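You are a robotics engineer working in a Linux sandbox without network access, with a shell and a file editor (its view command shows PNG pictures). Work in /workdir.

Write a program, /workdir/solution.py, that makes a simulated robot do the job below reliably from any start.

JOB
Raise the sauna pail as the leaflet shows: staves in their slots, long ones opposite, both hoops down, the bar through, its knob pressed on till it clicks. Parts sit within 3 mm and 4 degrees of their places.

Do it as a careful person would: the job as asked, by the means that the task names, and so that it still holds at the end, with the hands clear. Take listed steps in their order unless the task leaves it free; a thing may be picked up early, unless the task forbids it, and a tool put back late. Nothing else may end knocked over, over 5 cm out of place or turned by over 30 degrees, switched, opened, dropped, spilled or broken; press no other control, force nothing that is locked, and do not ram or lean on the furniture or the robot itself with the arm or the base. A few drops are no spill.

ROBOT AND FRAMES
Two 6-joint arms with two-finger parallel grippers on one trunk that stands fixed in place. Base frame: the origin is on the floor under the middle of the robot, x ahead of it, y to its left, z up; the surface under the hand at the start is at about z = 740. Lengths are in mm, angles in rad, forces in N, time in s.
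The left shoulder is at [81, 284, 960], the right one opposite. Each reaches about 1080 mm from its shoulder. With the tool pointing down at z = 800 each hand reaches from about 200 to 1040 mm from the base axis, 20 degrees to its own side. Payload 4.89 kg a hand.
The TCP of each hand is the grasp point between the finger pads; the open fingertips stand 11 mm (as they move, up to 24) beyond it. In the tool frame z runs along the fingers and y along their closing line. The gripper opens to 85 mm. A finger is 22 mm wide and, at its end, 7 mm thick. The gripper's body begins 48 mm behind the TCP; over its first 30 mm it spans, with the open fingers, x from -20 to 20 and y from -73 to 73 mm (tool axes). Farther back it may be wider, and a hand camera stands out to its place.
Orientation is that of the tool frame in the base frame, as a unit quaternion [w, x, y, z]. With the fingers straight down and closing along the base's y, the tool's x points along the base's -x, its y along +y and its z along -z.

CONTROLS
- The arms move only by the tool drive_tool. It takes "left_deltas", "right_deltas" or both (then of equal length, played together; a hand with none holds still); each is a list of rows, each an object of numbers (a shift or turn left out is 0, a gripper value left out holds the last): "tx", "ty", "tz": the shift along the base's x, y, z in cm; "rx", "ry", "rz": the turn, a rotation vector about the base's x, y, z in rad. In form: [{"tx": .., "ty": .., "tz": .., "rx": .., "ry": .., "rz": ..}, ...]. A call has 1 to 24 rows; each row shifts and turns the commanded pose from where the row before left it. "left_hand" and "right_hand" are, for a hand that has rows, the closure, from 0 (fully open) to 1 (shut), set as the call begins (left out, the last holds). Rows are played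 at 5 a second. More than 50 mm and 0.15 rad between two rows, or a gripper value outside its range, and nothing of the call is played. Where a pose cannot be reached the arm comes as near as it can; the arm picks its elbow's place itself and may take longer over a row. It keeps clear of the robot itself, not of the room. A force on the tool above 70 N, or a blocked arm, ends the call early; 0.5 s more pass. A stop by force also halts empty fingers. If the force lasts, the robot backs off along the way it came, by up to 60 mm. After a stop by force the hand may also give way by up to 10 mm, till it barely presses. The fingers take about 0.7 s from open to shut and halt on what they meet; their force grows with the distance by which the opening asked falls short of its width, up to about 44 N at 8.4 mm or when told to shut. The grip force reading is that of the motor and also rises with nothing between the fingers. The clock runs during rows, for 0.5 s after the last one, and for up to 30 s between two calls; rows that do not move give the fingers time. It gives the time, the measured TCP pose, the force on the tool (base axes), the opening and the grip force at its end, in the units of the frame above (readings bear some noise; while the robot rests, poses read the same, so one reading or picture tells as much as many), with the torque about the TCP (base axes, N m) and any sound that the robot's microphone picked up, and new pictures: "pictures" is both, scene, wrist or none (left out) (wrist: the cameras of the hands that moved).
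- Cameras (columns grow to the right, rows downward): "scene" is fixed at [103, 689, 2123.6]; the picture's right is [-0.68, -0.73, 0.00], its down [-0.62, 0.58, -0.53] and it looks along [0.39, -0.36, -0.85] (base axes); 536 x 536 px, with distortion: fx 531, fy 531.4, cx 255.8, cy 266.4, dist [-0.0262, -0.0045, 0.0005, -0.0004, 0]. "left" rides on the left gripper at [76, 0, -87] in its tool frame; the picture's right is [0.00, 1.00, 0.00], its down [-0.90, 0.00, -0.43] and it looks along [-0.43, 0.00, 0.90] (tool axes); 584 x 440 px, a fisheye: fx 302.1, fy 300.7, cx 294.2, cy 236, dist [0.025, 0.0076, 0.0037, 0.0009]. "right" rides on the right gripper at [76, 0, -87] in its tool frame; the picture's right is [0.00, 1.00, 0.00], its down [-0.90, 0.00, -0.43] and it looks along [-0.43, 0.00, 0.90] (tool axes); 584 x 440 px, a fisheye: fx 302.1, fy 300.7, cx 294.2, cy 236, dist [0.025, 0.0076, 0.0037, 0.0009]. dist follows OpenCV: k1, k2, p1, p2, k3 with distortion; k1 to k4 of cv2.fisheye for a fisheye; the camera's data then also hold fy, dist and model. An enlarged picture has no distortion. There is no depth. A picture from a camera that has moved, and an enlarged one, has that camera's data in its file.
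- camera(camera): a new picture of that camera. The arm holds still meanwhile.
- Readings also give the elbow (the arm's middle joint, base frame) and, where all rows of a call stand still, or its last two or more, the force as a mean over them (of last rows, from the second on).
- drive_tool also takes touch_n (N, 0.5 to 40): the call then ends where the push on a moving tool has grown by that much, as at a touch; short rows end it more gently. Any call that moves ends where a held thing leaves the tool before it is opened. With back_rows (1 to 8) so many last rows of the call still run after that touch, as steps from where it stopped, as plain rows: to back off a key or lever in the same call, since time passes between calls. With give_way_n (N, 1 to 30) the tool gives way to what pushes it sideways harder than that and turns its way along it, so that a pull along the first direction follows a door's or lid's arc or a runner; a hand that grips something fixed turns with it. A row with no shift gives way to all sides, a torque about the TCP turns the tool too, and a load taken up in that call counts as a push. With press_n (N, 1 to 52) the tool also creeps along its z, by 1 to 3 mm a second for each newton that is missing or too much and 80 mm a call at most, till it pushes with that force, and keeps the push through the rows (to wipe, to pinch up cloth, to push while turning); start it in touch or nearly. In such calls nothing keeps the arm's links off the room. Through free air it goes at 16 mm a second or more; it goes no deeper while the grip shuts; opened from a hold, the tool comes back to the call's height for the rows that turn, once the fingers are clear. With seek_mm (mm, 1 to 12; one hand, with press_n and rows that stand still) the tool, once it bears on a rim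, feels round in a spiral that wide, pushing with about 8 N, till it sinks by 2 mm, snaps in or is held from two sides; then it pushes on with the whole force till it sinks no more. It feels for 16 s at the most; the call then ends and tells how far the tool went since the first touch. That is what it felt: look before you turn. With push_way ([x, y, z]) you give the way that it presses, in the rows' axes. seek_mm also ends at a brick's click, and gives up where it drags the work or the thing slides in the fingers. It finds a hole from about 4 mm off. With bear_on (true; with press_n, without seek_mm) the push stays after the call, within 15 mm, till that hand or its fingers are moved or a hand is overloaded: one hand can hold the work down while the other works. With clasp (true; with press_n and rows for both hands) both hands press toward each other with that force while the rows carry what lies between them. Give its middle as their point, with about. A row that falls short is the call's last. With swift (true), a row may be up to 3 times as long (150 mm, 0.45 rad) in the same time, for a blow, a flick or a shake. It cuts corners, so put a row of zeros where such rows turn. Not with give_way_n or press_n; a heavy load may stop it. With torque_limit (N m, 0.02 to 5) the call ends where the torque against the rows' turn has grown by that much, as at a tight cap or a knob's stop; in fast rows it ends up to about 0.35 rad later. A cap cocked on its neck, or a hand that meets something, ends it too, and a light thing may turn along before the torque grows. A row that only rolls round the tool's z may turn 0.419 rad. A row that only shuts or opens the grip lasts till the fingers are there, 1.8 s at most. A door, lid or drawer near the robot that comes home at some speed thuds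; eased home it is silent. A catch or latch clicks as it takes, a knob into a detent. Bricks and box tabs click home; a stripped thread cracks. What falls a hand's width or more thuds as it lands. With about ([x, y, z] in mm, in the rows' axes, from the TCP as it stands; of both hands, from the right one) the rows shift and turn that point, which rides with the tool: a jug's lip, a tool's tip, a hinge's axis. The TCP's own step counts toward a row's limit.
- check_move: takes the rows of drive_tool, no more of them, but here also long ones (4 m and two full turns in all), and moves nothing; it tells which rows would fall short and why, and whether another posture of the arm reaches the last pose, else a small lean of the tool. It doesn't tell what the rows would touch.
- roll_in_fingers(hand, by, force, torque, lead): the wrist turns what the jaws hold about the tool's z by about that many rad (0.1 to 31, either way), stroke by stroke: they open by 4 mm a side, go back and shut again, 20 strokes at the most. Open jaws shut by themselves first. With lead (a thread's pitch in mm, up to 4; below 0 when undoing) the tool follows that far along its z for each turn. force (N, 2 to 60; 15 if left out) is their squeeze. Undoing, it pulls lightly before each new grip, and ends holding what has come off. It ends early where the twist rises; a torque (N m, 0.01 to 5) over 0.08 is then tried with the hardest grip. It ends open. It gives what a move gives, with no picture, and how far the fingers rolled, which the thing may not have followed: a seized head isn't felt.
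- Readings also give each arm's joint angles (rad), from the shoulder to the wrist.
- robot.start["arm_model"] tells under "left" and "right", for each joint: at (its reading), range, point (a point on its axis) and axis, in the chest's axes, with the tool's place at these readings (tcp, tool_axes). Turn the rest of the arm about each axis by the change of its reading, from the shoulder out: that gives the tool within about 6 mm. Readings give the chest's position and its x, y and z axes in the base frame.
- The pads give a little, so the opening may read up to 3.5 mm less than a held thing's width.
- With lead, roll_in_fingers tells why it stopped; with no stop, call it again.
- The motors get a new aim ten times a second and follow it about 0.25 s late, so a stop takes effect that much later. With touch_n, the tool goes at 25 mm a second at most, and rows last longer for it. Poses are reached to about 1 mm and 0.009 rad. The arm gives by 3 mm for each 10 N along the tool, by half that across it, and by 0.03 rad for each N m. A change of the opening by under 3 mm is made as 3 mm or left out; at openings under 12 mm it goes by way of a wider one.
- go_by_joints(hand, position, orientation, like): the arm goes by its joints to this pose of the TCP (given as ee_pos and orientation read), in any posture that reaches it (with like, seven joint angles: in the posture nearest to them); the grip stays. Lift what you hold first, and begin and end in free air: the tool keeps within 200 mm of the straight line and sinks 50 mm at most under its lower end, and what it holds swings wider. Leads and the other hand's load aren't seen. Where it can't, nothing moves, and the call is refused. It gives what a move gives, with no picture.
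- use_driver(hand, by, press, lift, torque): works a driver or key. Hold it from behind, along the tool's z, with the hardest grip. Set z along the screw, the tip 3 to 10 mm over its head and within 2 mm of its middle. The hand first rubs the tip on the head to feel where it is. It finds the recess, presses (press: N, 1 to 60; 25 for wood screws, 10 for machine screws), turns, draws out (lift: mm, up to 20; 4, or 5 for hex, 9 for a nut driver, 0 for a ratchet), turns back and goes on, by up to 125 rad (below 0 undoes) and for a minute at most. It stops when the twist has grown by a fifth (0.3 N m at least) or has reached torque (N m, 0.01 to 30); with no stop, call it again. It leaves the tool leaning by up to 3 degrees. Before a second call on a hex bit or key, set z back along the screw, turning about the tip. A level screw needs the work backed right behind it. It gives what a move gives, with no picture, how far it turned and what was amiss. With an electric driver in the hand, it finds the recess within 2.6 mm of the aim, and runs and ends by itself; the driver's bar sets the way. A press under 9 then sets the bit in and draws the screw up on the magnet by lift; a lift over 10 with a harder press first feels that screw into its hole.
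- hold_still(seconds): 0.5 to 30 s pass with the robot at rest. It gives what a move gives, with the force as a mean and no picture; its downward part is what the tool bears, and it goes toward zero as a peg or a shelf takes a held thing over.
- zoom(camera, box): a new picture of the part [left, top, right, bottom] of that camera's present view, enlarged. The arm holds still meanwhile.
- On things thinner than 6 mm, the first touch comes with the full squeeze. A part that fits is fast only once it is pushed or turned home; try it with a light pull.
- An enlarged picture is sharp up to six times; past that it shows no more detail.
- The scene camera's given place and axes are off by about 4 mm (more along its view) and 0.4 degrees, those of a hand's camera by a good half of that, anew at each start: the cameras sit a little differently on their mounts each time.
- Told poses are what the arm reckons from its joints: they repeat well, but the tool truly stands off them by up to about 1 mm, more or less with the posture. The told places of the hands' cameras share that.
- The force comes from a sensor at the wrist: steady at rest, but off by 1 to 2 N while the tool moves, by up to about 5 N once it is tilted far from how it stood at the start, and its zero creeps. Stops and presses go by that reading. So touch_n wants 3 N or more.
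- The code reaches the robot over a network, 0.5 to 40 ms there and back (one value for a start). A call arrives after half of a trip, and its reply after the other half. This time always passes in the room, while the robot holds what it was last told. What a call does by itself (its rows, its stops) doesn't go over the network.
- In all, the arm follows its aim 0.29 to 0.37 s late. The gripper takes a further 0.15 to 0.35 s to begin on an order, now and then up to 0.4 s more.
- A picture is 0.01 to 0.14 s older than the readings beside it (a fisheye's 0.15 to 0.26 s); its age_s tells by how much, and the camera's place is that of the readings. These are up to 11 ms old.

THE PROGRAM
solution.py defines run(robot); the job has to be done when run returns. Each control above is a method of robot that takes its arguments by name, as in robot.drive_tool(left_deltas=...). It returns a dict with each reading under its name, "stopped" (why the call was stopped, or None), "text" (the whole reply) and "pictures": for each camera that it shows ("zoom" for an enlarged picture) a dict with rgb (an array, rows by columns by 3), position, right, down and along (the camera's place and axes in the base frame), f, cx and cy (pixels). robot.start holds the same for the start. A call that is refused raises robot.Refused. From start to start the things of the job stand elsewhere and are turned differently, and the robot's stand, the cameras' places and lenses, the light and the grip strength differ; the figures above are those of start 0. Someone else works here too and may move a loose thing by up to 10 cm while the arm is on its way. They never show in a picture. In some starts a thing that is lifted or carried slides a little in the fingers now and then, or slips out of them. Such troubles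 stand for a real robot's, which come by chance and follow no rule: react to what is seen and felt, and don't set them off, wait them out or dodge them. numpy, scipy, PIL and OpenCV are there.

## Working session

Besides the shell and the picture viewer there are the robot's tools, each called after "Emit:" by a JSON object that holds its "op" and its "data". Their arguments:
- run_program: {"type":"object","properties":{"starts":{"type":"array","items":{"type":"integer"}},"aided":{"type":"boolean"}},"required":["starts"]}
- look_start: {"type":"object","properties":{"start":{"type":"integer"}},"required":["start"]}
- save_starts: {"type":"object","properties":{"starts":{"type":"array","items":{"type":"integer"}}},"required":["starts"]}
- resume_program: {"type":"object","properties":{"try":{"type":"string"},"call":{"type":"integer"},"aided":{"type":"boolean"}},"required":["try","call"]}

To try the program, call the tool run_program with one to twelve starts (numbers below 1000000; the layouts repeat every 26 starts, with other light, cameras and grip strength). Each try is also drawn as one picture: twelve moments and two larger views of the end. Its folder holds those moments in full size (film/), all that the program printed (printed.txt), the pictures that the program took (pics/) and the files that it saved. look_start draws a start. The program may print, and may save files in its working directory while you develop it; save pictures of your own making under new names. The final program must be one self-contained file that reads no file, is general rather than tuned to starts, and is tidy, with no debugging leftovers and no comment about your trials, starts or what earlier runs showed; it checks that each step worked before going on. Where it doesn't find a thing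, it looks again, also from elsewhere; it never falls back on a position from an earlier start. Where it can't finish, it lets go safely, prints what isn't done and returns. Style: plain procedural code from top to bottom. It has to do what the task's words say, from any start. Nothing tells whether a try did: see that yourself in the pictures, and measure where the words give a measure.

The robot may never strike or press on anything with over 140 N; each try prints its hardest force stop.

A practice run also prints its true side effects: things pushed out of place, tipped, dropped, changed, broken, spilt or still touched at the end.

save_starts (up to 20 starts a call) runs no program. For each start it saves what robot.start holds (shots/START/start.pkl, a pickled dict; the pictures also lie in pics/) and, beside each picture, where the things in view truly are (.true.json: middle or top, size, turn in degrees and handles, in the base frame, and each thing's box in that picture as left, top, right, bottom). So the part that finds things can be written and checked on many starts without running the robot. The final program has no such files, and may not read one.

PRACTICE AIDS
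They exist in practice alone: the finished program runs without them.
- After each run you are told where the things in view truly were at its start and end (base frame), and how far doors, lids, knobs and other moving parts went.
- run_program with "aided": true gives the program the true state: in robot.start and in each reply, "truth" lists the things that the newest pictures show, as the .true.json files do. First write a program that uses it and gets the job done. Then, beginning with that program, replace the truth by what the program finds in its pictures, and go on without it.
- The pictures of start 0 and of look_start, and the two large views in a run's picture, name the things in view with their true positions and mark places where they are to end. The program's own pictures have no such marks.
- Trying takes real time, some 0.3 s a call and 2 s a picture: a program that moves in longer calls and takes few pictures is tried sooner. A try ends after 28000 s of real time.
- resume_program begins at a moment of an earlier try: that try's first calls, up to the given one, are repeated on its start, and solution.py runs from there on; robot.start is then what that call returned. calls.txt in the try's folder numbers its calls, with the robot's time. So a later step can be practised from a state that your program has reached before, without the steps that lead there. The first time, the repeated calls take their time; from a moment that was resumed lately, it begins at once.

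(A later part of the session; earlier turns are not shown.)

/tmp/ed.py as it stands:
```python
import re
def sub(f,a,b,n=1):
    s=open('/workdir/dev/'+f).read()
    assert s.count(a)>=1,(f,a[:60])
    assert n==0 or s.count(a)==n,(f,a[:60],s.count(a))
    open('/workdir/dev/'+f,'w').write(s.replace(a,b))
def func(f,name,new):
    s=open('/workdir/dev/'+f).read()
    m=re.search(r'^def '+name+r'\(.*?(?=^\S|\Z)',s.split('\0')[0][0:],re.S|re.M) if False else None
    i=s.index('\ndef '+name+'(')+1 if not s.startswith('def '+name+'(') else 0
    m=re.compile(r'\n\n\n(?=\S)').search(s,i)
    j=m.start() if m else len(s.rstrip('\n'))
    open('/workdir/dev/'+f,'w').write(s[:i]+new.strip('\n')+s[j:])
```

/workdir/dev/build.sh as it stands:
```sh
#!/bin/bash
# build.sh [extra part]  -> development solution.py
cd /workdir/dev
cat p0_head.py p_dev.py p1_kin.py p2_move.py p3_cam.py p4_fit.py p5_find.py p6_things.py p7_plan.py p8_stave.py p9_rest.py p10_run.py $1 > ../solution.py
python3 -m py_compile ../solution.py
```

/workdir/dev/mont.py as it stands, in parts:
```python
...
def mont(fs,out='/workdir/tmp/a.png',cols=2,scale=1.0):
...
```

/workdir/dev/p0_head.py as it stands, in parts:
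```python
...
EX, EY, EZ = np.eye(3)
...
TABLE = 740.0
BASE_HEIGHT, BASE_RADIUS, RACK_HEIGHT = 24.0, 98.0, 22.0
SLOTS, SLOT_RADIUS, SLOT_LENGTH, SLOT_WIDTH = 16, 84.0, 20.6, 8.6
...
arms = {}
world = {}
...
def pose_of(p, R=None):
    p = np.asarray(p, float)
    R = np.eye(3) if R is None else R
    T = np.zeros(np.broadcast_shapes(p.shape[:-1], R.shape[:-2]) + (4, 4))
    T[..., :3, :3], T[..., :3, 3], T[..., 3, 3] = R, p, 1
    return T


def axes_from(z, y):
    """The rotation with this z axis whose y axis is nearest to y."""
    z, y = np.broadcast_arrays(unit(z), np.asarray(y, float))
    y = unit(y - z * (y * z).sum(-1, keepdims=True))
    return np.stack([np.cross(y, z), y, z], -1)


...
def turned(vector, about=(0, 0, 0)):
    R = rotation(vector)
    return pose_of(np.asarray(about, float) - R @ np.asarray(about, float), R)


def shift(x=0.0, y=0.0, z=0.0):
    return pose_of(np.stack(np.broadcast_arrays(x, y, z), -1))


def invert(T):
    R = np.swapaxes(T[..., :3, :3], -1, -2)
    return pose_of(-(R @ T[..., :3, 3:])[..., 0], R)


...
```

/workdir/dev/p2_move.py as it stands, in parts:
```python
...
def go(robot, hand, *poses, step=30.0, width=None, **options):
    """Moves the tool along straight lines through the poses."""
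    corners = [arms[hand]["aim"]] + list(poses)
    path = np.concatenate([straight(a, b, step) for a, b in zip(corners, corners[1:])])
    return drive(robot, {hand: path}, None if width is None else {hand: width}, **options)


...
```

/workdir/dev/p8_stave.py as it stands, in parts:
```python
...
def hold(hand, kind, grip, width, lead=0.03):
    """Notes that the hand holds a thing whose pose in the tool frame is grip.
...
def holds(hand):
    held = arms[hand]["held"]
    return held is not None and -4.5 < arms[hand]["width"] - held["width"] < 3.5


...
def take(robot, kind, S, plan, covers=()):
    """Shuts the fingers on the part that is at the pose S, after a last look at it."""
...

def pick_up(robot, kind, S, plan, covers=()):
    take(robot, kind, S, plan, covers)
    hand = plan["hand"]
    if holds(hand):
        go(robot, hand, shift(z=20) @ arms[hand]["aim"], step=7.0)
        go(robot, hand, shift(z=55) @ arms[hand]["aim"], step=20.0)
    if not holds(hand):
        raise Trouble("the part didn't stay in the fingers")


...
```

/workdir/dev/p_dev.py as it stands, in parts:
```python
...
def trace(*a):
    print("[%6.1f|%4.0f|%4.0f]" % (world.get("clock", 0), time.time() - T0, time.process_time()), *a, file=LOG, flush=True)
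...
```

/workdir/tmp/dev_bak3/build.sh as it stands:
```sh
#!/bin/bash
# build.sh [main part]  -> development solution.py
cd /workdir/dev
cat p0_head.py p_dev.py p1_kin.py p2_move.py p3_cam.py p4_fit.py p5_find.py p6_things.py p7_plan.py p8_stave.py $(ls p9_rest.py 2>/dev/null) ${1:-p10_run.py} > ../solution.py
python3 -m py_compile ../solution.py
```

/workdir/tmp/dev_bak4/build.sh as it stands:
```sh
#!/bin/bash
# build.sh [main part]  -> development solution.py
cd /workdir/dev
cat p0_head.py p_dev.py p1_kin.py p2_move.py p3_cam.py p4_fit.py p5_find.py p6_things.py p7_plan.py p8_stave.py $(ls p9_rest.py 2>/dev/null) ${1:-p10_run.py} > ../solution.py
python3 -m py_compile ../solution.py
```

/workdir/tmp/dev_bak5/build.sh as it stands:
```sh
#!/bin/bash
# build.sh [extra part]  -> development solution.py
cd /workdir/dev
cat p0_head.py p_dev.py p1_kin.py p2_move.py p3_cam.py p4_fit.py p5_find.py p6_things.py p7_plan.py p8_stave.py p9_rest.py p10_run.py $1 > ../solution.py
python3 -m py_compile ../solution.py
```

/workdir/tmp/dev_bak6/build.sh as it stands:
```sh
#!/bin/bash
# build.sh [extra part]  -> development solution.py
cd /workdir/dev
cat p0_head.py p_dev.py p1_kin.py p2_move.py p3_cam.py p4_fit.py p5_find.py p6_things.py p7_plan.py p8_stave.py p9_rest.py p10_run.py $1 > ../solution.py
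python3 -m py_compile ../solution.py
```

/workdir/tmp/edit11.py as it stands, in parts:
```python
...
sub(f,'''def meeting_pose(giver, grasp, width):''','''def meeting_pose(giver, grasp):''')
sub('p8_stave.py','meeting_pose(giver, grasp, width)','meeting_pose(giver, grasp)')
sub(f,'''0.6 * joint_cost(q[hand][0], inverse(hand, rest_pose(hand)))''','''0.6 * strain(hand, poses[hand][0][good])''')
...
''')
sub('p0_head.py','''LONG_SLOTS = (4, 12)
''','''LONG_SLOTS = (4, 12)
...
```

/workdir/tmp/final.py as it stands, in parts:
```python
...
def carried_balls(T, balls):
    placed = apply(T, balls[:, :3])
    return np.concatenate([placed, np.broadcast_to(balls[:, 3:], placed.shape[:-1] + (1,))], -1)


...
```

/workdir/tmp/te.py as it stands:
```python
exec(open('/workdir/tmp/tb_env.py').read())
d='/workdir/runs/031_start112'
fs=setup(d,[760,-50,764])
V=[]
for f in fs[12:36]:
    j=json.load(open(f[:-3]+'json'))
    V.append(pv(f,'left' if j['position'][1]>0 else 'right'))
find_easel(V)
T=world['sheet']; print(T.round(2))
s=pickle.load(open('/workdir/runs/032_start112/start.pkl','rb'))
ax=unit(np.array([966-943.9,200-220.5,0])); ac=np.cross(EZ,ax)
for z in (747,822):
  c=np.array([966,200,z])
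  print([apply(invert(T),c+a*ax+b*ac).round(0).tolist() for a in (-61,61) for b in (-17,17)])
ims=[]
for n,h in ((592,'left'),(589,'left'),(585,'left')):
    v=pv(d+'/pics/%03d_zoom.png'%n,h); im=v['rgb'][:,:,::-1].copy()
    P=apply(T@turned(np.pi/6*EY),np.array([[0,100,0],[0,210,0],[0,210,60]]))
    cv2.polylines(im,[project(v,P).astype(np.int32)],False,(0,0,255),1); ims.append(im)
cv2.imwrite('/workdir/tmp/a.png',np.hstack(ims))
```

View /workdir/tmp/a.png

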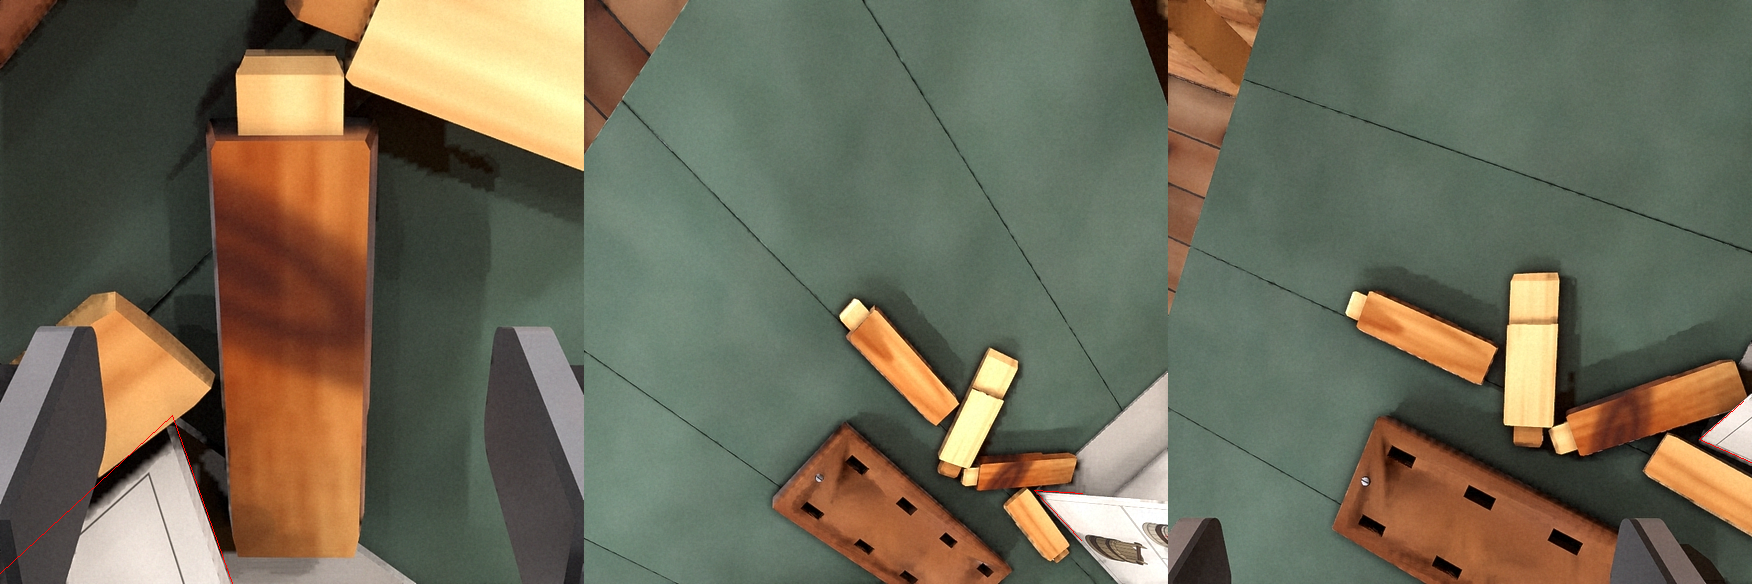

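```bash
cd /workdir && python3 - <<'E'
import sys
sys.path.insert(0,'dev')
from ed import *
sub('p8_stave.py','''def pick_up(robot, kind, S, plan, covers=()):
    take(robot, kind, S, plan, covers)
    hand = plan["hand"]
    if holds(hand):
        go(robot, hand, shift(z=20) @ arms[hand]["aim"], step=7.0)
''','''def past_sheet(hand):
    """The sideways shift that takes a part out from under the leaning sheet, so that it can be lifted."""
    tool = invert(world["sheet"] @ turned(np.pi / 6 * EY)) @ arms[hand]["pose"]
    balls, side = carried_balls(tool[None], arms[hand]["load"])[0], np.sign(tool[1, 3])
    way = (SHEET_HALF + 14 + balls[:, 3] - side * balls[:, 1])[balls[:, 0] > -4].max(initial=0)
    return side * min(way, 120) * (abs(tool[1, 3]) > SHEET_HALF) * world["sheet"][:3, 1]


def pick_up(robot, kind, S, plan, covers=()):
    take(robot, kind, S, plan, covers)
    hand = plan["hand"]
    if holds(hand):
        aside = past_sheet(hand)
        if aside.any(): trace("   past sheet", aside)  #DEV
        go(robot, hand, *[pose_of(way) @ arms[hand]["aim"] for way in (7 * EZ, 20 * EZ + aside)], step=7.0)
''')
sub('p0_head.py','''BASE_HEIGHT, BASE_RADIUS, RACK_HEIGHT = 24.0, 98.0, 22.0''','''BASE_HEIGHT, BASE_RADIUS, RACK_HEIGHT, SHEET_HALF = 24.0, 98.0, 22.0, 210.0''')
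E
grep -n "def carried_balls" -A7 dev/p*.py; grep -n "def straight" -A6 dev/p2_move.py; sed -n 172,184p dev/p6_things.py; grep -n "def drag_ways" -A22 dev/p7_plan.py
python3 - <<'E'
import cv2,glob,numpy as np,sys
sys.path.insert(0,'/workdir/dev')
from mont import mont
ims=[]
for r in ('028','029','031'):
  for d in sorted(glob.glob('/workdir/runs/%s_start*'%r),key=lambda d:int(d.split('start')[1])):
    fs=sorted(glob.glob(d+'/film/*.png'))
    a,b=[cv2.imread(fs[k])[60:260,290:490] for k in (0,-1)]
    g=lambda i:cv2.cvtColor(i,cv2.COLOR_BGR2GRAY)
    im=np.dstack([a[...,0],a[...,0],b[...,0]]).copy()
    cv2.putText(im,d.split('start')[1],(3,18),0,0.6,(0,255,255),2); ims.append(im)
mont(ims,'/workdir/tmp/a.png',9,1.0)
E
```

```text
dev/p1_kin.py:104:def carried_balls(T, balls):
dev/p1_kin.py-105-    placed = apply(T, balls[:, :3])
dev/p1_kin.py-106-    return np.concatenate([placed, np.broadcast_to(balls[:, 3:], placed.shape[:-1] + (1,))], -1)
dev/p1_kin.py-107-
dev/p1_kin.py-108-
dev/p1_kin.py-109-def link_balls(joints):
dev/p1_kin.py-110-    """The arm up to its wrist as balls: upper arm, forearm and the wrist's housings."""
dev/p1_kin.py-111-    links = [(0, 1, np.linspace(0, 1, 8), 66), (1, 2, [0.5, 1.1], 66), (2, 3, np.linspace(0.15, 0.9, 8), 48),
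39:def straight(start, end, step=30.0):
40-    way, turn = (end - start)[:3, 3], turn_between(start, end)
41-    count = int(np.ceil(max(length(way) / step, length(turn) / min(0.14, step / 100), 1)))
42-    t = np.arange(1, count + 1)[:, None] / count
43-    return pose_of(start[:3, 3] + t * way, rotation(t * turn) @ start[:3, :3])
44-
45-

def easel_moved(views):
    """Whether the views show the leaflet in front of its place or beside it."""
    along = np.arange(-320, 321, 4)
    beside = along[np.abs(along) > 230]
    spots = np.vstack([level_spots(np.arange(-100, -7, 4), along), level_spots([3, 5, 7, 9], beside)])
    seen = mosaic(views, lambda rgb: paper(rgb) * (rgb[..., 0] < 252), apply(world["sheet"], spots), 2)
    return (seen > 0.9).sum() > 12


def level_guesses(name, views, centre, half):
    """Poses in which a hoop, the bar or the knob may lie level in this area."""
    if name in HOOP_SIZES:
124:def drag_ways(stave, boxes):
125-    """Shifts along the bench that take a lying stave into more room, the most promising first."""
126-    S, top = stave["pose"], TOP[stave["kind"]]
127-    angle, far = grid(np.arange(24) * np.pi / 12, [30, 45, 65, 90])
128-    ways = far[:, None] * heading(angle)
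129-    body = np.vstack([np.stack(grid([0], [-11, 0, 11], np.linspace(6, top - 6, 14), [6]), -1), [0, 0, -8, 6]])
130-    body = carried_balls(S, body)
131-    gaps = box_gaps(carried_balls(pose_of(np.linspace(0, 1, 9)[:, None, None] * ways), body), boxes, 1.0).min(2)
132-    middle, across = apply(S, 0.42 * top * EZ), unit(np.cross(EZ, S[:3, 2]))
133-    fingers = [np.append(middle + side * across + along * S[:3, 2] + 5 * EZ, 8)
134-               for side in (-26, 26) for along in (-10, 10)]
135-    room = box_gaps(carried_balls(pose_of(ways), np.array(fingers)), boxes, 3.0).min(1)
136-    inside = np.array([from_edge(end) > 70 for end in middle + ways])
137-    from_base = (middle - world["base"][:3, 3])[:2]
138-    nearer = length(from_base + ways[:, :2]) < min(190, length(from_base))
139-    cost = far / 30 - room + 4 * nearer + np.clip((middle + ways)[:, 0] - 950, 0, None) / 15
140-    cost += 3 * np.clip(np.minimum(gaps[0], 0) - gaps.min(0), 0, None) + jitter(len(far))
141-    return [(cost[k], ways[k]) for k in np.argsort(cost) if inside[k]]
142-
143-
144-def plan_drag(stave, boxes):
145-    """The best way to draw a stave along with the shut fingertips: its cost, hand, tool pose and shift."""
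146-    S, top = stave["pose"], TOP[stave["kind"]]
```

View /workdir/tmp/a.png

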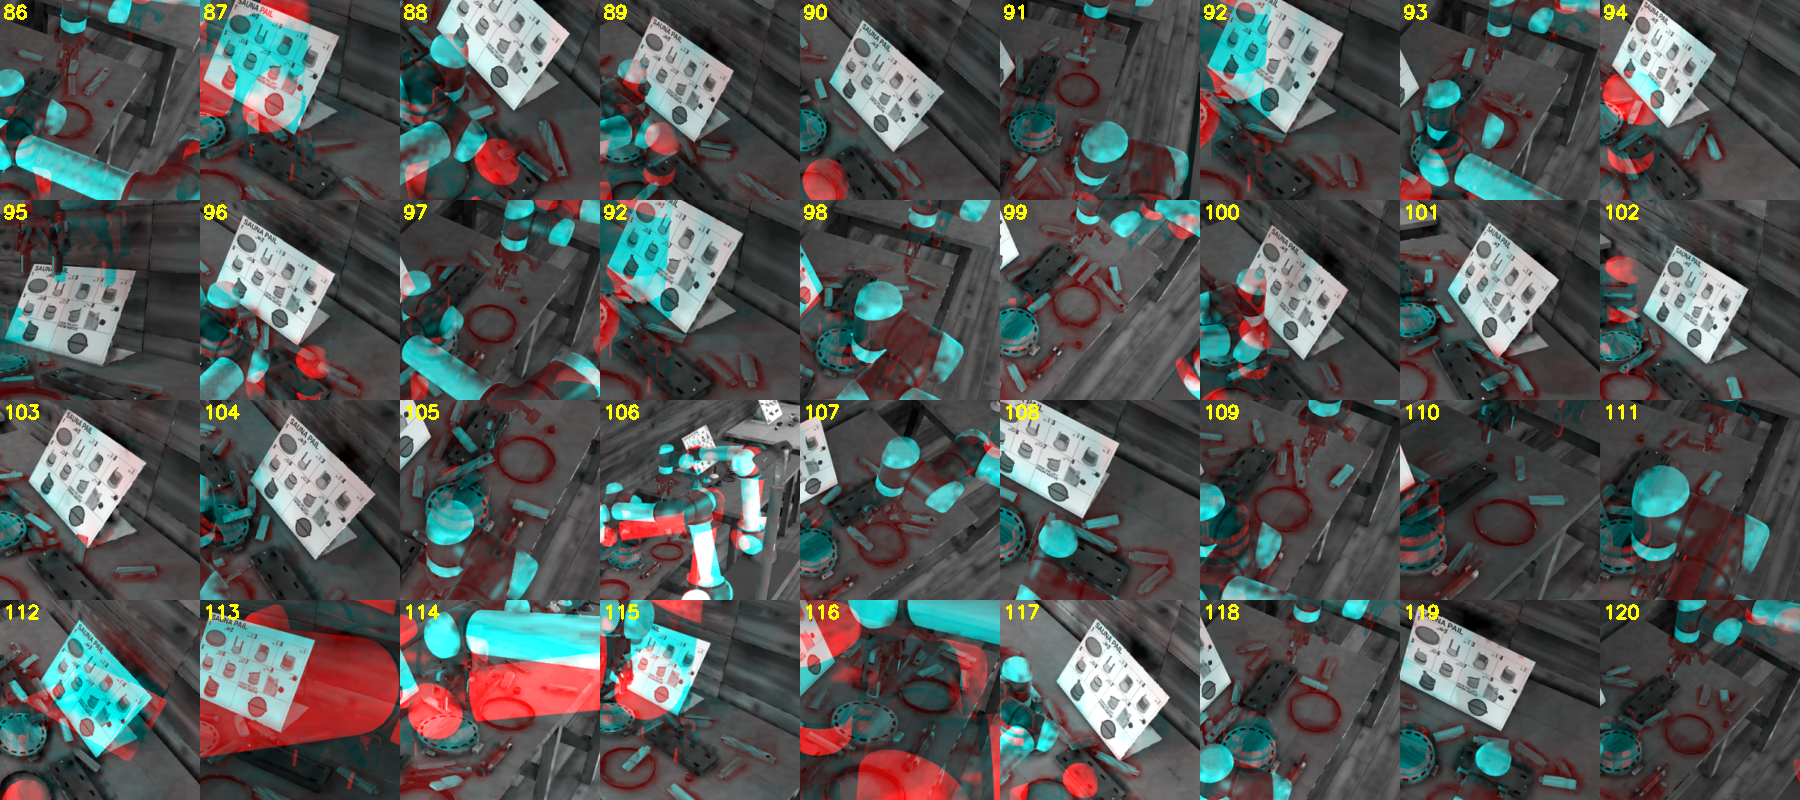

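```bash
cd /workdir && cat >> tmp/te.py <<'E'
arms['left']['pose']=pose_of([943.9,220.5,765],Rotation.from_quat([0.392,0.92,0.014,0.006]).as_matrix())
S=pose_of(np.array([966,200,747])-47.5*ax,axes_from(ax,ac))
hold('left','short',invert(arms['left']['pose'])@S,35.0)
print('aside',past_sheet('left'))
arms['left']['pose']=shift(y=60)@arms['left']['pose']; print('aside',past_sheet('left'))
arms['left']['pose']=shift(x=-90,y=-200)@arms['left']['pose']; print('aside',past_sheet('left'))
E
python3 tmp/te.py 2>&1 | tail -3; dev/build.sh
```

```text
aside [ 0.   25.98  0.  ]
aside [0. 0. 0.]
aside [0. 0. 0.]
```

Emit:
{"op": "run_program", "data": {"starts": [112,121,122,123,124,125,126,127,128,129,130,131]}}

```text
start 112: the program ran to its end; ended at 1562 s after 1016 calls; force stops 0; side effects: none; picture: runs/033_start112/film.png
truly, at the start (base frame, mm): long stave middle [654.0, -523.0, 747.0], turned 33.0 degrees; short stave middle [928.0, -99.0, 747.0], turned 164.0 degrees; short stave middle [733.0, -450.0, 747.0], turned 26.0 degrees; short stave middle [783.0, -566.0, 747.0], turned 18.0 degrees; short stave middle [923.0, -248.0, 747.0], turned 17.0 degrees; short stave middle [971.0, -524.0, 747.0], turned -87.0 degrees; short stave middle [897.0, 22.0, 747.0], turned -179.0 degrees; short stave middle [870.0, -23.0, 768.0], turned 17.0 degrees; long stave middle [866.0, 310.0, 769.0], turned 3.0 degrees; short stave middle [969.0, 282.0, 747.0], turned -158.0 degrees; short stave middle [967.0, 369.0, 747.0], turned 10.0 degrees; short stave middle [940.0, 120.0, 747.0], turned 175.0 degrees; short stave middle [685.0, 386.0, 747.0], turned -32.0 degrees; short stave middle [721.0, 222.0, 769.0], turned -159.0 degrees; short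 stave middle [966.0, 200.0, 747.0], turned 44.0 degrees; short stave middle [846.0, 129.0, 769.0], turned 3.0 degrees
truly, at the end (base frame, mm): long stave middle [761.0, 34.0, 846.0], turned 90.0 degrees; short stave middle [793.0, 27.0, 810.0], turned 67.0 degrees; short stave middle [838.0, -18.0, 810.0], turned 23.0 degrees; short stave middle [844.0, -50.0, 810.0], turned -1.0 degrees; short stave middle [677.0, -49.0, 810.0], turned 179.0 degrees; short stave middle [683.0, -17.0, 810.0], turned 157.0 degrees; short stave middle [792.0, -127.0, 810.0], turned -68.0 degrees; short stave middle [820.0, 9.0, 810.0], turned 45.0 degrees; long stave middle [760.0, -133.0, 845.0], turned -90.0 degrees; short stave middle [702.0, 10.0, 810.0], turned 135.0 degrees; short stave middle [729.0, 28.0, 810.0], turned 112.0 degrees; short stave middle [683.0, -81.0, 810.0], turned -158.0 degrees; short stave middle [838.0, -82.0, 810.0], turned -23.0 degrees; short stave middle [819.0, -109.0, 810.0], turned -45.0 degrees; short stave middle [728.0, -127.0, 811.0], turned -112.0 degrees; short stave middle [701.0, -109.0, 810.0], turned -135.0 degrees
The pail is raised.

start 121: the program ran to its end; ended at 1629 s after 1045 calls; force stops 0; side effects: none; picture: runs/033_start121/film.png
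truly, at the start (base frame, mm): long stave middle [766.0, -537.0, 747.0], turned -45.0 degrees; short stave middle [663.0, -507.0, 747.0], turned -93.0 degrees; short stave middle [867.0, -89.0, 747.0], turned -37.0 degrees; short stave middle [505.0, -221.0, 747.0], turned -60.0 degrees; short stave middle [705.0, -393.0, 747.0], turned -93.0 degrees; short stave middle [651.0, -210.0, 756.0], turned 62.0 degrees; short stave middle [877.0, -399.0, 747.0], turned 21.0 degrees; short stave middle [612.0, -429.0, 747.0], turned 107.0 degrees; long stave middle [881.0, 392.0, 756.0], turned -78.0 degrees; short stave middle [911.0, 226.0, 747.0], turned -121.0 degrees; short stave middle [962.0, 449.0, 747.0], turned 12.0 degrees; short stave middle [530.0, 336.0, 747.0], turned 30.0 degrees; short stave middle [842.0, 442.0, 747.0], turned 102.0 degrees; short stave middle [864.0, 278.0, 747.0], turned 4.0 degrees; short stave middle [698.0, 120.0, 749.0], turned -90.0 degrees; short stave middle [692.0, 363.0, 747.0], turned 178.0 degrees
truly, at the end (base frame, mm): long stave middle [711.0, 33.0, 845.0], turned 90.0 degrees; short stave middle [788.0, -19.0, 811.0], turned 22.0 degrees; short stave middle [788.0, -83.0, 810.0], turned -23.0 degrees; short stave middle [742.0, -128.0, 810.0], turned -68.0 degrees; short stave middle [626.0, -50.0, 810.0], turned 179.0 degrees; short stave middle [770.0, 9.0, 810.0], turned 45.0 degrees; short stave middle [794.0, -51.0, 810.0], turned 0.0 degrees; short stave middle [651.0, -110.0, 810.0], turned -134.0 degrees; long stave middle [710.0, -134.0, 845.0], turned -90.0 degrees; short stave middle [678.0, -128.0, 810.0], turned -112.0 degrees; short stave middle [678.0, 27.0, 810.0], turned 112.0 degrees; short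 stave middle [633.0, -18.0, 810.0], turned 157.0 degrees; short stave middle [770.0, -110.0, 810.0], turned -45.0 degrees; short stave middle [633.0, -83.0, 810.0], turned -158.0 degrees; short stave middle [743.0, 27.0, 810.0], turned 67.0 degrees; short stave middle [651.0, 9.0, 810.0], turned 135.0 degrees
The pail is raised.

start 122: the program ran to its end; ended at 2230 s after 1684 calls; force stops 0; side effects: none; picture: runs/033_start122/film.png
truly, at the start (base frame, mm): long stave middle [661.0, -422.0, 747.0], turned -179.0 degrees; short stave middle [906.0, -365.0, 747.0], turned 13.0 degrees; short stave middle [579.0, -419.0, 747.0], turned 173.0 degrees; short stave middle [863.0, -33.0, 747.0], turned -41.0 degrees; short stave middle [896.0, -234.0, 747.0], turned -82.0 degrees; short stave middle [517.0, -433.0, 747.0], turned 162.0 degrees; short stave middle [857.0, -99.0, 747.0], turned -50.0 degrees; short stave middle [888.0, -429.0, 753.0], turned -167.0 degrees; long stave middle [728.0, 549.0, 747.0], turned -69.0 degrees; short stave middle [708.0, 497.0, 747.0], turned -154.0 degrees; short stave middle [858.0, 23.0, 756.0], turned -48.0 degrees; short stave middle [610.0, 135.0, 747.0], turned -151.0 degrees; short stave middle [656.0, 162.0, 747.0], turned 15.0 degrees; short stave middle [812.0, 181.0, 769.0], turned -25.0 degrees; short stave middle [919.0, 397.0, 747.0], turned -38.0 degrees; short stave middle [942.0, 326.0, 747.0], turned -8.0 degrees
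truly, at the end (base frame, mm): long stave middle [661.0, -422.0, 747.0], turned -179.0 degrees; short stave middle [906.0, -365.0, 747.0], turned 13.0 degrees; short stave middle [579.0, -419.0, 747.0], turned 173.0 degrees; short stave middle [863.0, -33.0, 747.0], turned -40.0 degrees; short stave middle [896.0, -234.0, 747.0], turned -82.0 degrees; short stave middle [517.0, -433.0, 747.0], turned 162.0 degrees; short stave middle [857.0, -99.0, 747.0], turned -50.0 degrees; short stave middle [888.0, -429.0, 753.0], turned -167.0 degrees; long stave middle [710.0, -84.0, 845.0], turned -90.0 degrees; short stave middle [708.0, 497.0, 747.0], turned -154.0 degrees; short stave middle [829.0, 537.0, 747.0], turned -91.0 degrees; short stave middle [610.0, 135.0, 747.0], turned -151.0 degrees; short stave middle [749.0, 300.0, 769.0], turned 0.0 degrees; short stave middle [812.0, 181.0, 769.0], turned -25.0 degrees; short stave middle [888.0, 420.0, 747.0], turned -30.0 degrees; short stave middle [909.0, 280.0, 747.0], turned -60.0 degrees
Stopped, as no long stave was found that can be taken. Not done: 15 staves, wide hoop, narrow hoop, bar, knob, whole pail.

start 123: the program ran to its end; ended at 1572 s after 960 calls; force stops 0; side effects: none; picture: runs/033_start123/film.png
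truly, at the start (base frame, mm): long stave middle [932.0, -402.0, 747.0], turned 153.0 degrees; short stave middle [856.0, -104.0, 752.0], turned 180.0 degrees; short stave middle [893.0, -491.0, 760.0], turned 167.0 degrees; short stave middle [874.0, -217.0, 747.0], turned -170.0 degrees; short stave middle [639.0, -529.0, 747.0], turned -69.0 degrees; short stave middle [869.0, -449.0, 747.0], turned -175.0 degrees; short stave middle [806.0, -595.0, 747.0], turned -112.0 degrees; short stave middle [735.0, -237.0, 747.0], turned -72.0 degrees; long stave middle [669.0, 338.0, 747.0], turned -57.0 degrees; short stave middle [615.0, 54.0, 747.0], turned -108.0 degrees; short stave middle [920.0, 390.0, 754.0], turned 20.0 degrees; short stave middle [622.0, 141.0, 764.0], turned -73.0 degrees; short stave middle [804.0, 6.0, 759.0], turned 51.0 degrees; short stave middle [847.0, 372.0, 747.0], turned 122.0 degrees; short stave middle [673.0, 427.0, 747.0], turned -118.0 degrees; short stave middle [702.0, 81.0, 747.0], turned 171.0 degrees
truly, at the end (base frame, mm): long stave middle [710.0, -184.0, 845.0], turned -90.0 degrees; short stave middle [742.0, -22.0, 810.0], turned 68.0 degrees; short stave middle [650.0, -41.0, 810.0], turned 135.0 degrees; short stave middle [787.0, -68.0, 810.0], turned 22.0 degrees; short stave middle [678.0, -23.0, 810.0], turned 113.0 degrees; short stave middle [651.0, -159.0, 810.0], turned -134.0 degrees; short stave middle [632.0, -132.0, 810.0], turned -158.0 degrees; short stave middle [794.0, -100.0, 810.0], turned 0.0 degrees; long stave middle [710.0, -16.0, 845.0], turned 90.0 degrees; short stave middle [769.0, -40.0, 810.0], turned 45.0 degrees; short stave middle [626.0, -100.0, 810.0], turned 179.0 degrees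; short stave middle [742.0, -177.0, 810.0], turned -67.0 degrees; short stave middle [632.0, -68.0, 810.0], turned 157.0 degrees; short stave middle [678.0, -177.0, 810.0], turned -113.0 degrees; short stave middle [788.0, -132.0, 810.0], turned -23.0 degrees; short stave middle [769.0, -159.0, 810.0], turned -45.0 degrees
The pail is raised.

start 124: the program ran to its end; ended at 1719 s after 1095 calls; force stops 0; side effects: none; picture: runs/033_start124/film.png
truly, at the start (base frame, mm): long stave middle [800.0, -629.0, 747.0], turned 156.0 degrees; short stave middle [873.0, -365.0, 747.0], turned -154.0 degrees; short stave middle [955.0, -491.0, 747.0], turned -63.0 degrees; short stave middle [912.0, -441.0, 749.0], turned -93.0 degrees; short stave middle [615.0, -519.0, 747.0], turned 129.0 degrees; short stave middle [655.0, -541.0, 747.0], turned 121.0 degrees; short stave middle [555.0, -650.0, 747.0], turned 82.0 degrees; short stave middle [869.0, -58.0, 747.0], turned -152.0 degrees; long stave middle [997.0, 261.0, 747.0], turned 7.0 degrees; short stave middle [919.0, 117.0, 747.0], turned -145.0 degrees; short stave middle [846.0, -124.0, 756.0], turned -173.0 degrees; short stave middle [624.0, 37.0, 747.0], turned 124.0 degrees; short stave middle [877.0, 308.0, 747.0], turned -110.0 degrees; short stave middle [817.0, -8.0, 756.0], turned 113.0 degrees; short stave middle [945.0, 216.0, 747.0], turned -178.0 degrees; short stave middle [993.0, 151.0, 747.0], turned 113.0 degrees
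truly, at the end (base frame, mm): long stave middle [711.0, -67.0, 845.0], turned 89.0 degrees; short stave middle [679.0, -73.0, 810.0], turned 112.0 degrees; short stave middle [627.0, -150.0, 810.0], turned 179.0 degrees; short stave middle [652.0, -91.0, 810.0], turned 135.0 degrees; short stave middle [633.0, -182.0, 810.0], turned -158.0 degrees; short stave middle [651.0, -209.0, 810.0], turned -134.0 degrees; short stave middle [794.0, -151.0, 810.0], turned -1.0 degrees; short stave middle [788.0, -119.0, 810.0], turned 21.0 degrees; long stave middle [710.0, -234.0, 845.0], turned -90.0 degrees; short stave middle [633.0, -118.0, 810.0], turned 156.0 degrees; short stave middle [678.0, -228.0, 810.0], turned -112.0 degrees; short stave middle [744.0, -73.0, 810.0], turned 68.0 degrees; short stave middle [742.0, -228.0, 810.0], turned -68.0 degrees; short stave middle [770.0, -91.0, 810.0], turned 45.0 degrees; short stave middle [770.0, -210.0, 810.0], turned -45.0 degrees; short stave middle [788.0, -183.0, 810.0], turned -23.0 degrees
The pail is raised.

start 125: the program ran to its end; ended at 1601 s after 1045 calls; force stops 0; side effects: none; picture: runs/033_start125/film.png
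truly, at the start (base frame, mm): long stave middle [539.0, -428.0, 747.0], turned 40.0 degrees; short stave middle [716.0, -214.0, 751.0], turned 58.0 degrees; short stave middle [888.0, -514.0, 747.0], turned 116.0 degrees; short stave middle [866.0, -44.0, 747.0], turned -145.0 degrees; short stave middle [657.0, -447.0, 747.0], turned -179.0 degrees; short stave middle [552.0, -490.0, 747.0], turned 47.0 degrees; short stave middle [713.0, -445.0, 747.0], turned 1.0 degrees; short stave middle [869.0, -269.0, 747.0], turned 165.0 degrees; long stave middle [889.0, 394.0, 747.0], turned -95.0 degrees; short stave middle [658.0, 171.0, 747.0], turned -59.0 degrees; short stave middle [862.0, 71.0, 747.0], turned -169.0 degrees; short stave middle [793.0, 128.0, 769.0], turned -176.0 degrees; short stave middle [887.0, 208.0, 747.0], turned -43.0 degrees; short stave middle [903.0, 318.0, 747.0], turned 58.0 degrees; short stave middle [964.0, 199.0, 747.0], turned 10.0 degrees; short stave middle [588.0, 71.0, 747.0], turned -109.0 degrees
truly, at the end (base frame, mm): long stave middle [709.0, -134.0, 845.0], turned -91.0 degrees; short stave middle [680.0, 28.0, 810.0], turned 112.0 degrees; short stave middle [652.0, 10.0, 810.0], turned 134.0 degrees; short stave middle [794.0, -52.0, 810.0], turned -1.0 degrees; short stave middle [650.0, -108.0, 810.0], turned -135.0 degrees; short stave middle [634.0, -17.0, 810.0], turned 156.0 degrees; short stave middle [633.0, -81.0, 810.0], turned -159.0 degrees; short stave middle [627.0, -49.0, 810.0], turned 179.0 degrees; long stave middle [712.0, 34.0, 846.0], turned 89.0 degrees; short stave middle [742.0, -128.0, 810.0], turned -68.0 degrees; short stave middle [744.0, 27.0, 811.0], turned 67.0 degrees; short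 stave middle [789.0, -19.0, 810.0], turned 22.0 degrees; short stave middle [769.0, -110.0, 810.0], turned -47.0 degrees; short stave middle [788.0, -84.0, 810.0], turned -24.0 degrees; short stave middle [677.0, -127.0, 810.0], turned -113.0 degrees; short stave middle [771.0, 8.0, 810.0], turned 45.0 degrees
The pail is raised.

start 126: the program ran to its end; ended at 1516 s after 947 calls; force stops 0; side effects: none; picture: runs/033_start126/film.png
truly, at the start (base frame, mm): long stave middle [604.0, -521.0, 758.0], turned 93.0 degrees; short stave middle [625.0, -549.0, 748.0], turned -87.0 degrees; short stave middle [956.0, -412.0, 747.0], turned -17.0 degrees; short stave middle [852.0, -216.0, 747.0], turned -132.0 degrees; short stave middle [764.0, -615.0, 747.0], turned 142.0 degrees; short stave middle [484.0, -486.0, 747.0], turned 64.0 degrees; short stave middle [812.0, -18.0, 758.0], turned -55.0 degrees; short stave middle [480.0, -198.0, 747.0], turned 69.0 degrees; long stave middle [854.0, 293.0, 747.0], turned 36.0 degrees; short stave middle [670.0, 336.0, 747.0], turned 177.0 degrees; short stave middle [715.0, 69.0, 770.0], turned 97.0 degrees; short stave middle [877.0, -97.0, 747.0], turned -21.0 degrees; short stave middle [732.0, 395.0, 747.0], turned -140.0 degrees; short stave middle [820.0, 19.0, 747.0], turned 125.0 degrees; short stave middle [872.0, 145.0, 747.0], turned -24.0 degrees; short stave middle [712.0, -236.0, 747.0], turned -91.0 degrees
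truly, at the end (base frame, mm): long stave middle [710.0, -184.0, 846.0], turned -90.0 degrees; short stave middle [651.0, -159.0, 810.0], turned -135.0 degrees; short stave middle [633.0, -132.0, 810.0], turned -157.0 degrees; short stave middle [770.0, -42.0, 810.0], turned 45.0 degrees; short stave middle [651.0, -41.0, 810.0], turned 134.0 degrees; short stave middle [678.0, -23.0, 810.0], turned 112.0 degrees; short stave middle [678.0, -178.0, 810.0], turned -113.0 degrees; short stave middle [787.0, -133.0, 810.0], turned -22.0 degrees; long stave middle [710.0, -17.0, 845.0], turned 90.0 degrees; short stave middle [633.0, -68.0, 810.0], turned 157.0 degrees; short stave middle [769.0, -160.0, 810.0], turned -45.0 degrees; short stave middle [743.0, -23.0, 810.0], turned 67.0 degrees; short stave middle [794.0, -101.0, 810.0], turned 1.0 degrees; short stave middle [742.0, -178.0, 810.0], turned -68.0 degrees; short stave middle [626.0, -100.0, 810.0], turned -179.0 degrees; short stave middle [788.0, -69.0, 810.0], turned 22.0 degrees
The pail is raised.

start 127: the program ran to its end; ended at 1518 s after 966 calls; force stops 0; side effects: none; picture: runs/033_start127/film.png
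truly, at the start (base frame, mm): long stave middle [934.0, -349.0, 753.0], turned 114.0 degrees; short stave middle [980.0, -481.0, 748.0], turned -42.0 degrees; short stave middle [621.0, -492.0, 747.0], turned -103.0 degrees; short stave middle [612.0, -219.0, 747.0], turned 95.0 degrees; short stave middle [789.0, -603.0, 747.0], turned -56.0 degrees; short stave middle [908.0, -465.0, 762.0], turned 0.0 degrees; short stave middle [642.0, -636.0, 747.0], turned -151.0 degrees; short stave middle [761.0, -237.0, 751.0], turned 82.0 degrees; long stave middle [945.0, 380.0, 751.0], turned -69.0 degrees; short stave middle [894.0, -98.0, 747.0], turned -180.0 degrees; short stave middle [1080.0, 258.0, 758.0], turned 79.0 degrees; short stave middle [827.0, 408.0, 747.0], turned 17.0 degrees; short stave middle [1048.0, 294.0, 747.0], turned 71.0 degrees; short stave middle [625.0, 352.0, 747.0], turned 21.0 degrees; short stave middle [850.0, 13.0, 747.0], turned -112.0 degrees; short stave middle [938.0, 153.0, 747.0], turned -23.0 degrees
truly, at the end (base frame, mm): long stave middle [760.0, -184.0, 845.0], turned -90.0 degrees; short stave middle [701.0, -41.0, 810.0], turned 135.0 degrees; short stave middle [728.0, -23.0, 810.0], turned 112.0 degrees; short stave middle [792.0, -178.0, 810.0], turned -68.0 degrees; short stave middle [838.0, -68.0, 810.0], turned 22.0 degrees; short stave middle [844.0, -100.0, 810.0], turned -1.0 degrees; short stave middle [728.0, -178.0, 811.0], turned -113.0 degrees; short stave middle [701.0, -160.0, 810.0], turned -135.0 degrees; long stave middle [760.0, -16.0, 845.0], turned 90.0 degrees; short stave middle [820.0, -41.0, 810.0], turned 45.0 degrees; short stave middle [683.0, -133.0, 810.0], turned -158.0 degrees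; short stave middle [819.0, -160.0, 810.0], turned -45.0 degrees; short stave middle [676.0, -100.0, 810.0], turned 180.0 degrees; short stave middle [683.0, -68.0, 810.0], turned 158.0 degrees; short stave middle [793.0, -23.0, 810.0], turned 68.0 degrees; short stave middle [838.0, -132.0, 810.0], turned -23.0 degrees
The pail is raised.

start 128: the program ran to its end; ended at 1578 s after 975 calls; force stops 0; side effects: none; picture: runs/033_start128/film.png
truly, at the start (base frame, mm): long stave middle [791.0, -214.0, 757.0], turned 0.0 degrees; short stave middle [664.0, -463.0, 747.0], turned 86.0 degrees; short stave middle [924.0, -119.0, 747.0], turned -23.0 degrees; short stave middle [803.0, -578.0, 747.0], turned -64.0 degrees; short stave middle [588.0, -566.0, 747.0], turned -96.0 degrees; short stave middle [993.0, -496.0, 747.0], turned -29.0 degrees; short stave middle [697.0, -573.0, 747.0], turned 26.0 degrees; short stave middle [553.0, -260.0, 747.0], turned -47.0 degrees; long stave middle [976.0, 353.0, 747.0], turned 96.0 degrees; short stave middle [685.0, 86.0, 747.0], turned -160.0 degrees; short stave middle [912.0, -57.0, 747.0], turned -22.0 degrees; short stave middle [894.0, -5.0, 747.0], turned 70.0 degrees; short stave middle [717.0, 115.0, 747.0], turned 17.0 degrees; short stave middle [968.0, 231.0, 747.0], turned 54.0 degrees; short stave middle [596.0, 134.0, 747.0], turned -19.0 degrees; short stave middle [931.0, 94.0, 747.0], turned 14.0 degrees
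truly, at the end (base frame, mm): long stave middle [760.0, -16.0, 846.0], turned 90.0 degrees; short stave middle [701.0, -41.0, 810.0], turned 135.0 degrees; short stave middle [838.0, -68.0, 810.0], turned 22.0 degrees; short stave middle [728.0, -23.0, 810.0], turned 112.0 degrees; short stave middle [844.0, -100.0, 810.0], turned -1.0 degrees; short stave middle [728.0, -178.0, 811.0], turned -113.0 degrees; short stave middle [683.0, -68.0, 810.0], turned 157.0 degrees; short stave middle [701.0, -160.0, 810.0], turned -136.0 degrees; long stave middle [760.0, -185.0, 845.0], turned -90.0 degrees; short stave middle [676.0, -100.0, 810.0], turned 180.0 degrees; short stave middle [820.0, -41.0, 810.0], turned 45.0 degrees; short stave middle [819.0, -160.0, 810.0], turned -45.0 degrees; short stave middle [683.0, -132.0, 810.0], turned -158.0 degrees; short stave middle [837.0, -133.0, 810.0], turned -23.0 degrees; short stave middle [793.0, -23.0, 811.0], turned 68.0 degrees; short stave middle [792.0, -178.0, 810.0], turned -67.0 degrees
The pail is raised.

start 129: the program ran to its end; ended at 1550 s after 1014 calls; force stops 0; side effects: none; picture: runs/033_start129/film.png
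truly, at the start (base frame, mm): long stave middle [695.0, -646.0, 747.0], turned 119.0 degrees; short stave middle [903.0, -397.0, 801.0], turned 40.0 degrees; short stave middle [910.0, -80.0, 759.0], turned -93.0 degrees; short stave middle [905.0, -636.0, 747.0], turned -113.0 degrees; short stave middle [855.0, -270.0, 747.0], turned -104.0 degrees; short stave middle [693.0, -567.0, 747.0], turned -95.0 degrees; short stave middle [1027.0, -501.0, 747.0], turned 63.0 degrees; short stave middle [850.0, -241.0, 758.0], turned 76.0 degrees; long stave middle [702.0, 293.0, 747.0], turned -131.0 degrees; short stave middle [758.0, 339.0, 753.0], turned 29.0 degrees; short stave middle [954.0, 191.0, 747.0], turned 36.0 degrees; short stave middle [909.0, -25.0, 747.0], turned 8.0 degrees; short stave middle [961.0, 125.0, 747.0], turned 72.0 degrees; short stave middle [935.0, 321.0, 747.0], turned 62.0 degrees; short stave middle [682.0, 414.0, 747.0], turned 24.0 degrees; short stave middle [904.0, -183.0, 747.0], turned 12.0 degrees
truly, at the end (base frame, mm): long stave middle [761.0, -67.0, 845.0], turned 90.0 degrees; short stave middle [701.0, -91.0, 810.0], turned 135.0 degrees; short stave middle [793.0, -73.0, 810.0], turned 68.0 degrees; short stave middle [683.0, -118.0, 810.0], turned 157.0 degrees; short stave middle [729.0, -228.0, 810.0], turned -112.0 degrees; short stave middle [728.0, -73.0, 810.0], turned 112.0 degrees; short stave middle [701.0, -210.0, 810.0], turned -135.0 degrees; short stave middle [838.0, -118.0, 810.0], turned 23.0 degrees; long stave middle [760.0, -234.0, 846.0], turned -90.0 degrees; short stave middle [820.0, -210.0, 810.0], turned -45.0 degrees; short stave middle [845.0, -150.0, 810.0], turned 0.0 degrees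; short stave middle [677.0, -150.0, 810.0], turned -180.0 degrees; short stave middle [683.0, -182.0, 810.0], turned -157.0 degrees; short stave middle [838.0, -182.0, 810.0], turned -23.0 degrees; short stave middle [793.0, -228.0, 810.0], turned -68.0 degrees; short stave middle [820.0, -91.0, 810.0], turned 45.0 degrees
The pail is raised.

start 130: the program ran to its end; ended at 1457 s after 934 calls; force stops 0; side effects: none; picture: runs/033_start130/film.png
truly, at the start (base frame, mm): long stave middle [666.0, -106.0, 767.0], turned 95.0 degrees; short stave middle [739.0, -305.0, 747.0], turned 9.0 degrees; short stave middle [793.0, -315.0, 769.0], turned -155.0 degrees; short stave middle [921.0, 165.0, 747.0], turned 151.0 degrees; short stave middle [661.0, -398.0, 747.0], turned -125.0 degrees; short stave middle [831.0, 104.0, 771.0], turned -12.0 degrees; short stave middle [636.0, -27.0, 747.0], turned -96.0 degrees; short stave middle [929.0, -325.0, 747.0], turned 110.0 degrees; long stave middle [897.0, 234.0, 747.0], turned 19.0 degrees; short stave middle [944.0, 627.0, 747.0], turned -36.0 degrees; short stave middle [995.0, 343.0, 747.0], turned 173.0 degrees; short stave middle [954.0, 480.0, 747.0], turned -56.0 degrees; short stave middle [703.0, 475.0, 747.0], turned 15.0 degrees; short stave middle [903.0, 615.0, 747.0], turned -134.0 degrees; short stave middle [666.0, 539.0, 747.0], turned -108.0 degrees; short stave middle [895.0, 33.0, 747.0], turned -43.0 degrees
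truly, at the end (base frame, mm): long stave middle [760.0, 184.0, 845.0], turned 90.0 degrees; short stave middle [701.0, 160.0, 810.0], turned 135.0 degrees; short stave middle [792.0, 23.0, 810.0], turned -68.0 degrees; short stave middle [820.0, 41.0, 810.0], turned -46.0 degrees; short stave middle [820.0, 159.0, 810.0], turned 45.0 degrees; short stave middle [838.0, 68.0, 810.0], turned -23.0 degrees; short stave middle [683.0, 133.0, 810.0], turned 158.0 degrees; short stave middle [838.0, 132.0, 810.0], turned 23.0 degrees; long stave middle [760.0, 16.0, 845.0], turned -90.0 degrees; short stave middle [677.0, 100.0, 810.0], turned -180.0 degrees; short stave middle [728.0, 23.0, 810.0], turned -113.0 degrees; short stave middle [701.0, 41.0, 810.0], turned -135.0 degrees; short stave middle [728.0, 178.0, 810.0], turned 112.0 degrees; short stave middle [683.0, 69.0, 810.0], turned -158.0 degrees; short stave middle [844.0, 100.0, 810.0], turned 1.0 degrees; short stave middle [793.0, 178.0, 810.0], turned 68.0 degrees
The pail is raised.

start 131: the program ran to its end; ended at 1610 s after 999 calls; force stops 0; side effects: none; picture: runs/033_start131/film.png
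truly, at the start (base frame, mm): long stave middle [760.0, -291.0, 764.0], turned 90.0 degrees; short stave middle [823.0, -396.0, 769.0], turned -9.0 degrees; short stave middle [786.0, -640.0, 747.0], turned -117.0 degrees; short stave middle [868.0, -186.0, 747.0], turned 26.0 degrees; short stave middle [729.0, -266.0, 764.0], turned -73.0 degrees; short stave middle [528.0, -271.0, 747.0], turned 96.0 degrees; short stave middle [901.0, -503.0, 747.0], turned 13.0 degrees; short stave middle [873.0, -341.0, 747.0], turned 10.0 degrees; long stave middle [811.0, 415.0, 747.0], turned -36.0 degrees; short stave middle [911.0, 150.0, 747.0], turned -47.0 degrees; short stave middle [722.0, -18.0, 752.0], turned 91.0 degrees; short stave middle [878.0, -5.0, 747.0], turned 168.0 degrees; short stave middle [1022.0, 188.0, 747.0], turned -21.0 degrees; short stave middle [557.0, 359.0, 747.0], turned -139.0 degrees; short stave middle [671.0, 25.0, 747.0], turned 0.0 degrees; short stave middle [732.0, 332.0, 747.0], turned 134.0 degrees
truly, at the end (base frame, mm): long stave middle [710.0, -68.0, 846.0], turned 90.0 degrees; short stave middle [678.0, -73.0, 810.0], turned 112.0 degrees; short stave middle [650.0, -209.0, 810.0], turned -136.0 degrees; short stave middle [742.0, -73.0, 810.0], turned 67.0 degrees; short stave middle [794.0, -151.0, 810.0], turned 0.0 degrees; short stave middle [769.0, -91.0, 810.0], turned 45.0 degrees; short stave middle [651.0, -91.0, 810.0], turned 135.0 degrees; short stave middle [632.0, -118.0, 810.0], turned 157.0 degrees; long stave middle [709.0, -234.0, 845.0], turned -90.0 degrees; short stave middle [632.0, -182.0, 810.0], turned -156.0 degrees; short stave middle [787.0, -182.0, 810.0], turned -23.0 degrees; short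 stave middle [787.0, -118.0, 810.0], turned 22.0 degrees; short stave middle [626.0, -150.0, 810.0], turned -179.0 degrees; short stave middle [678.0, -228.0, 810.0], turned -113.0 degrees; short stave middle [741.0, -228.0, 810.0], turned -67.0 degrees; short stave middle [769.0, -210.0, 810.0], turned -45.0 degrees
The pail is raised.
```

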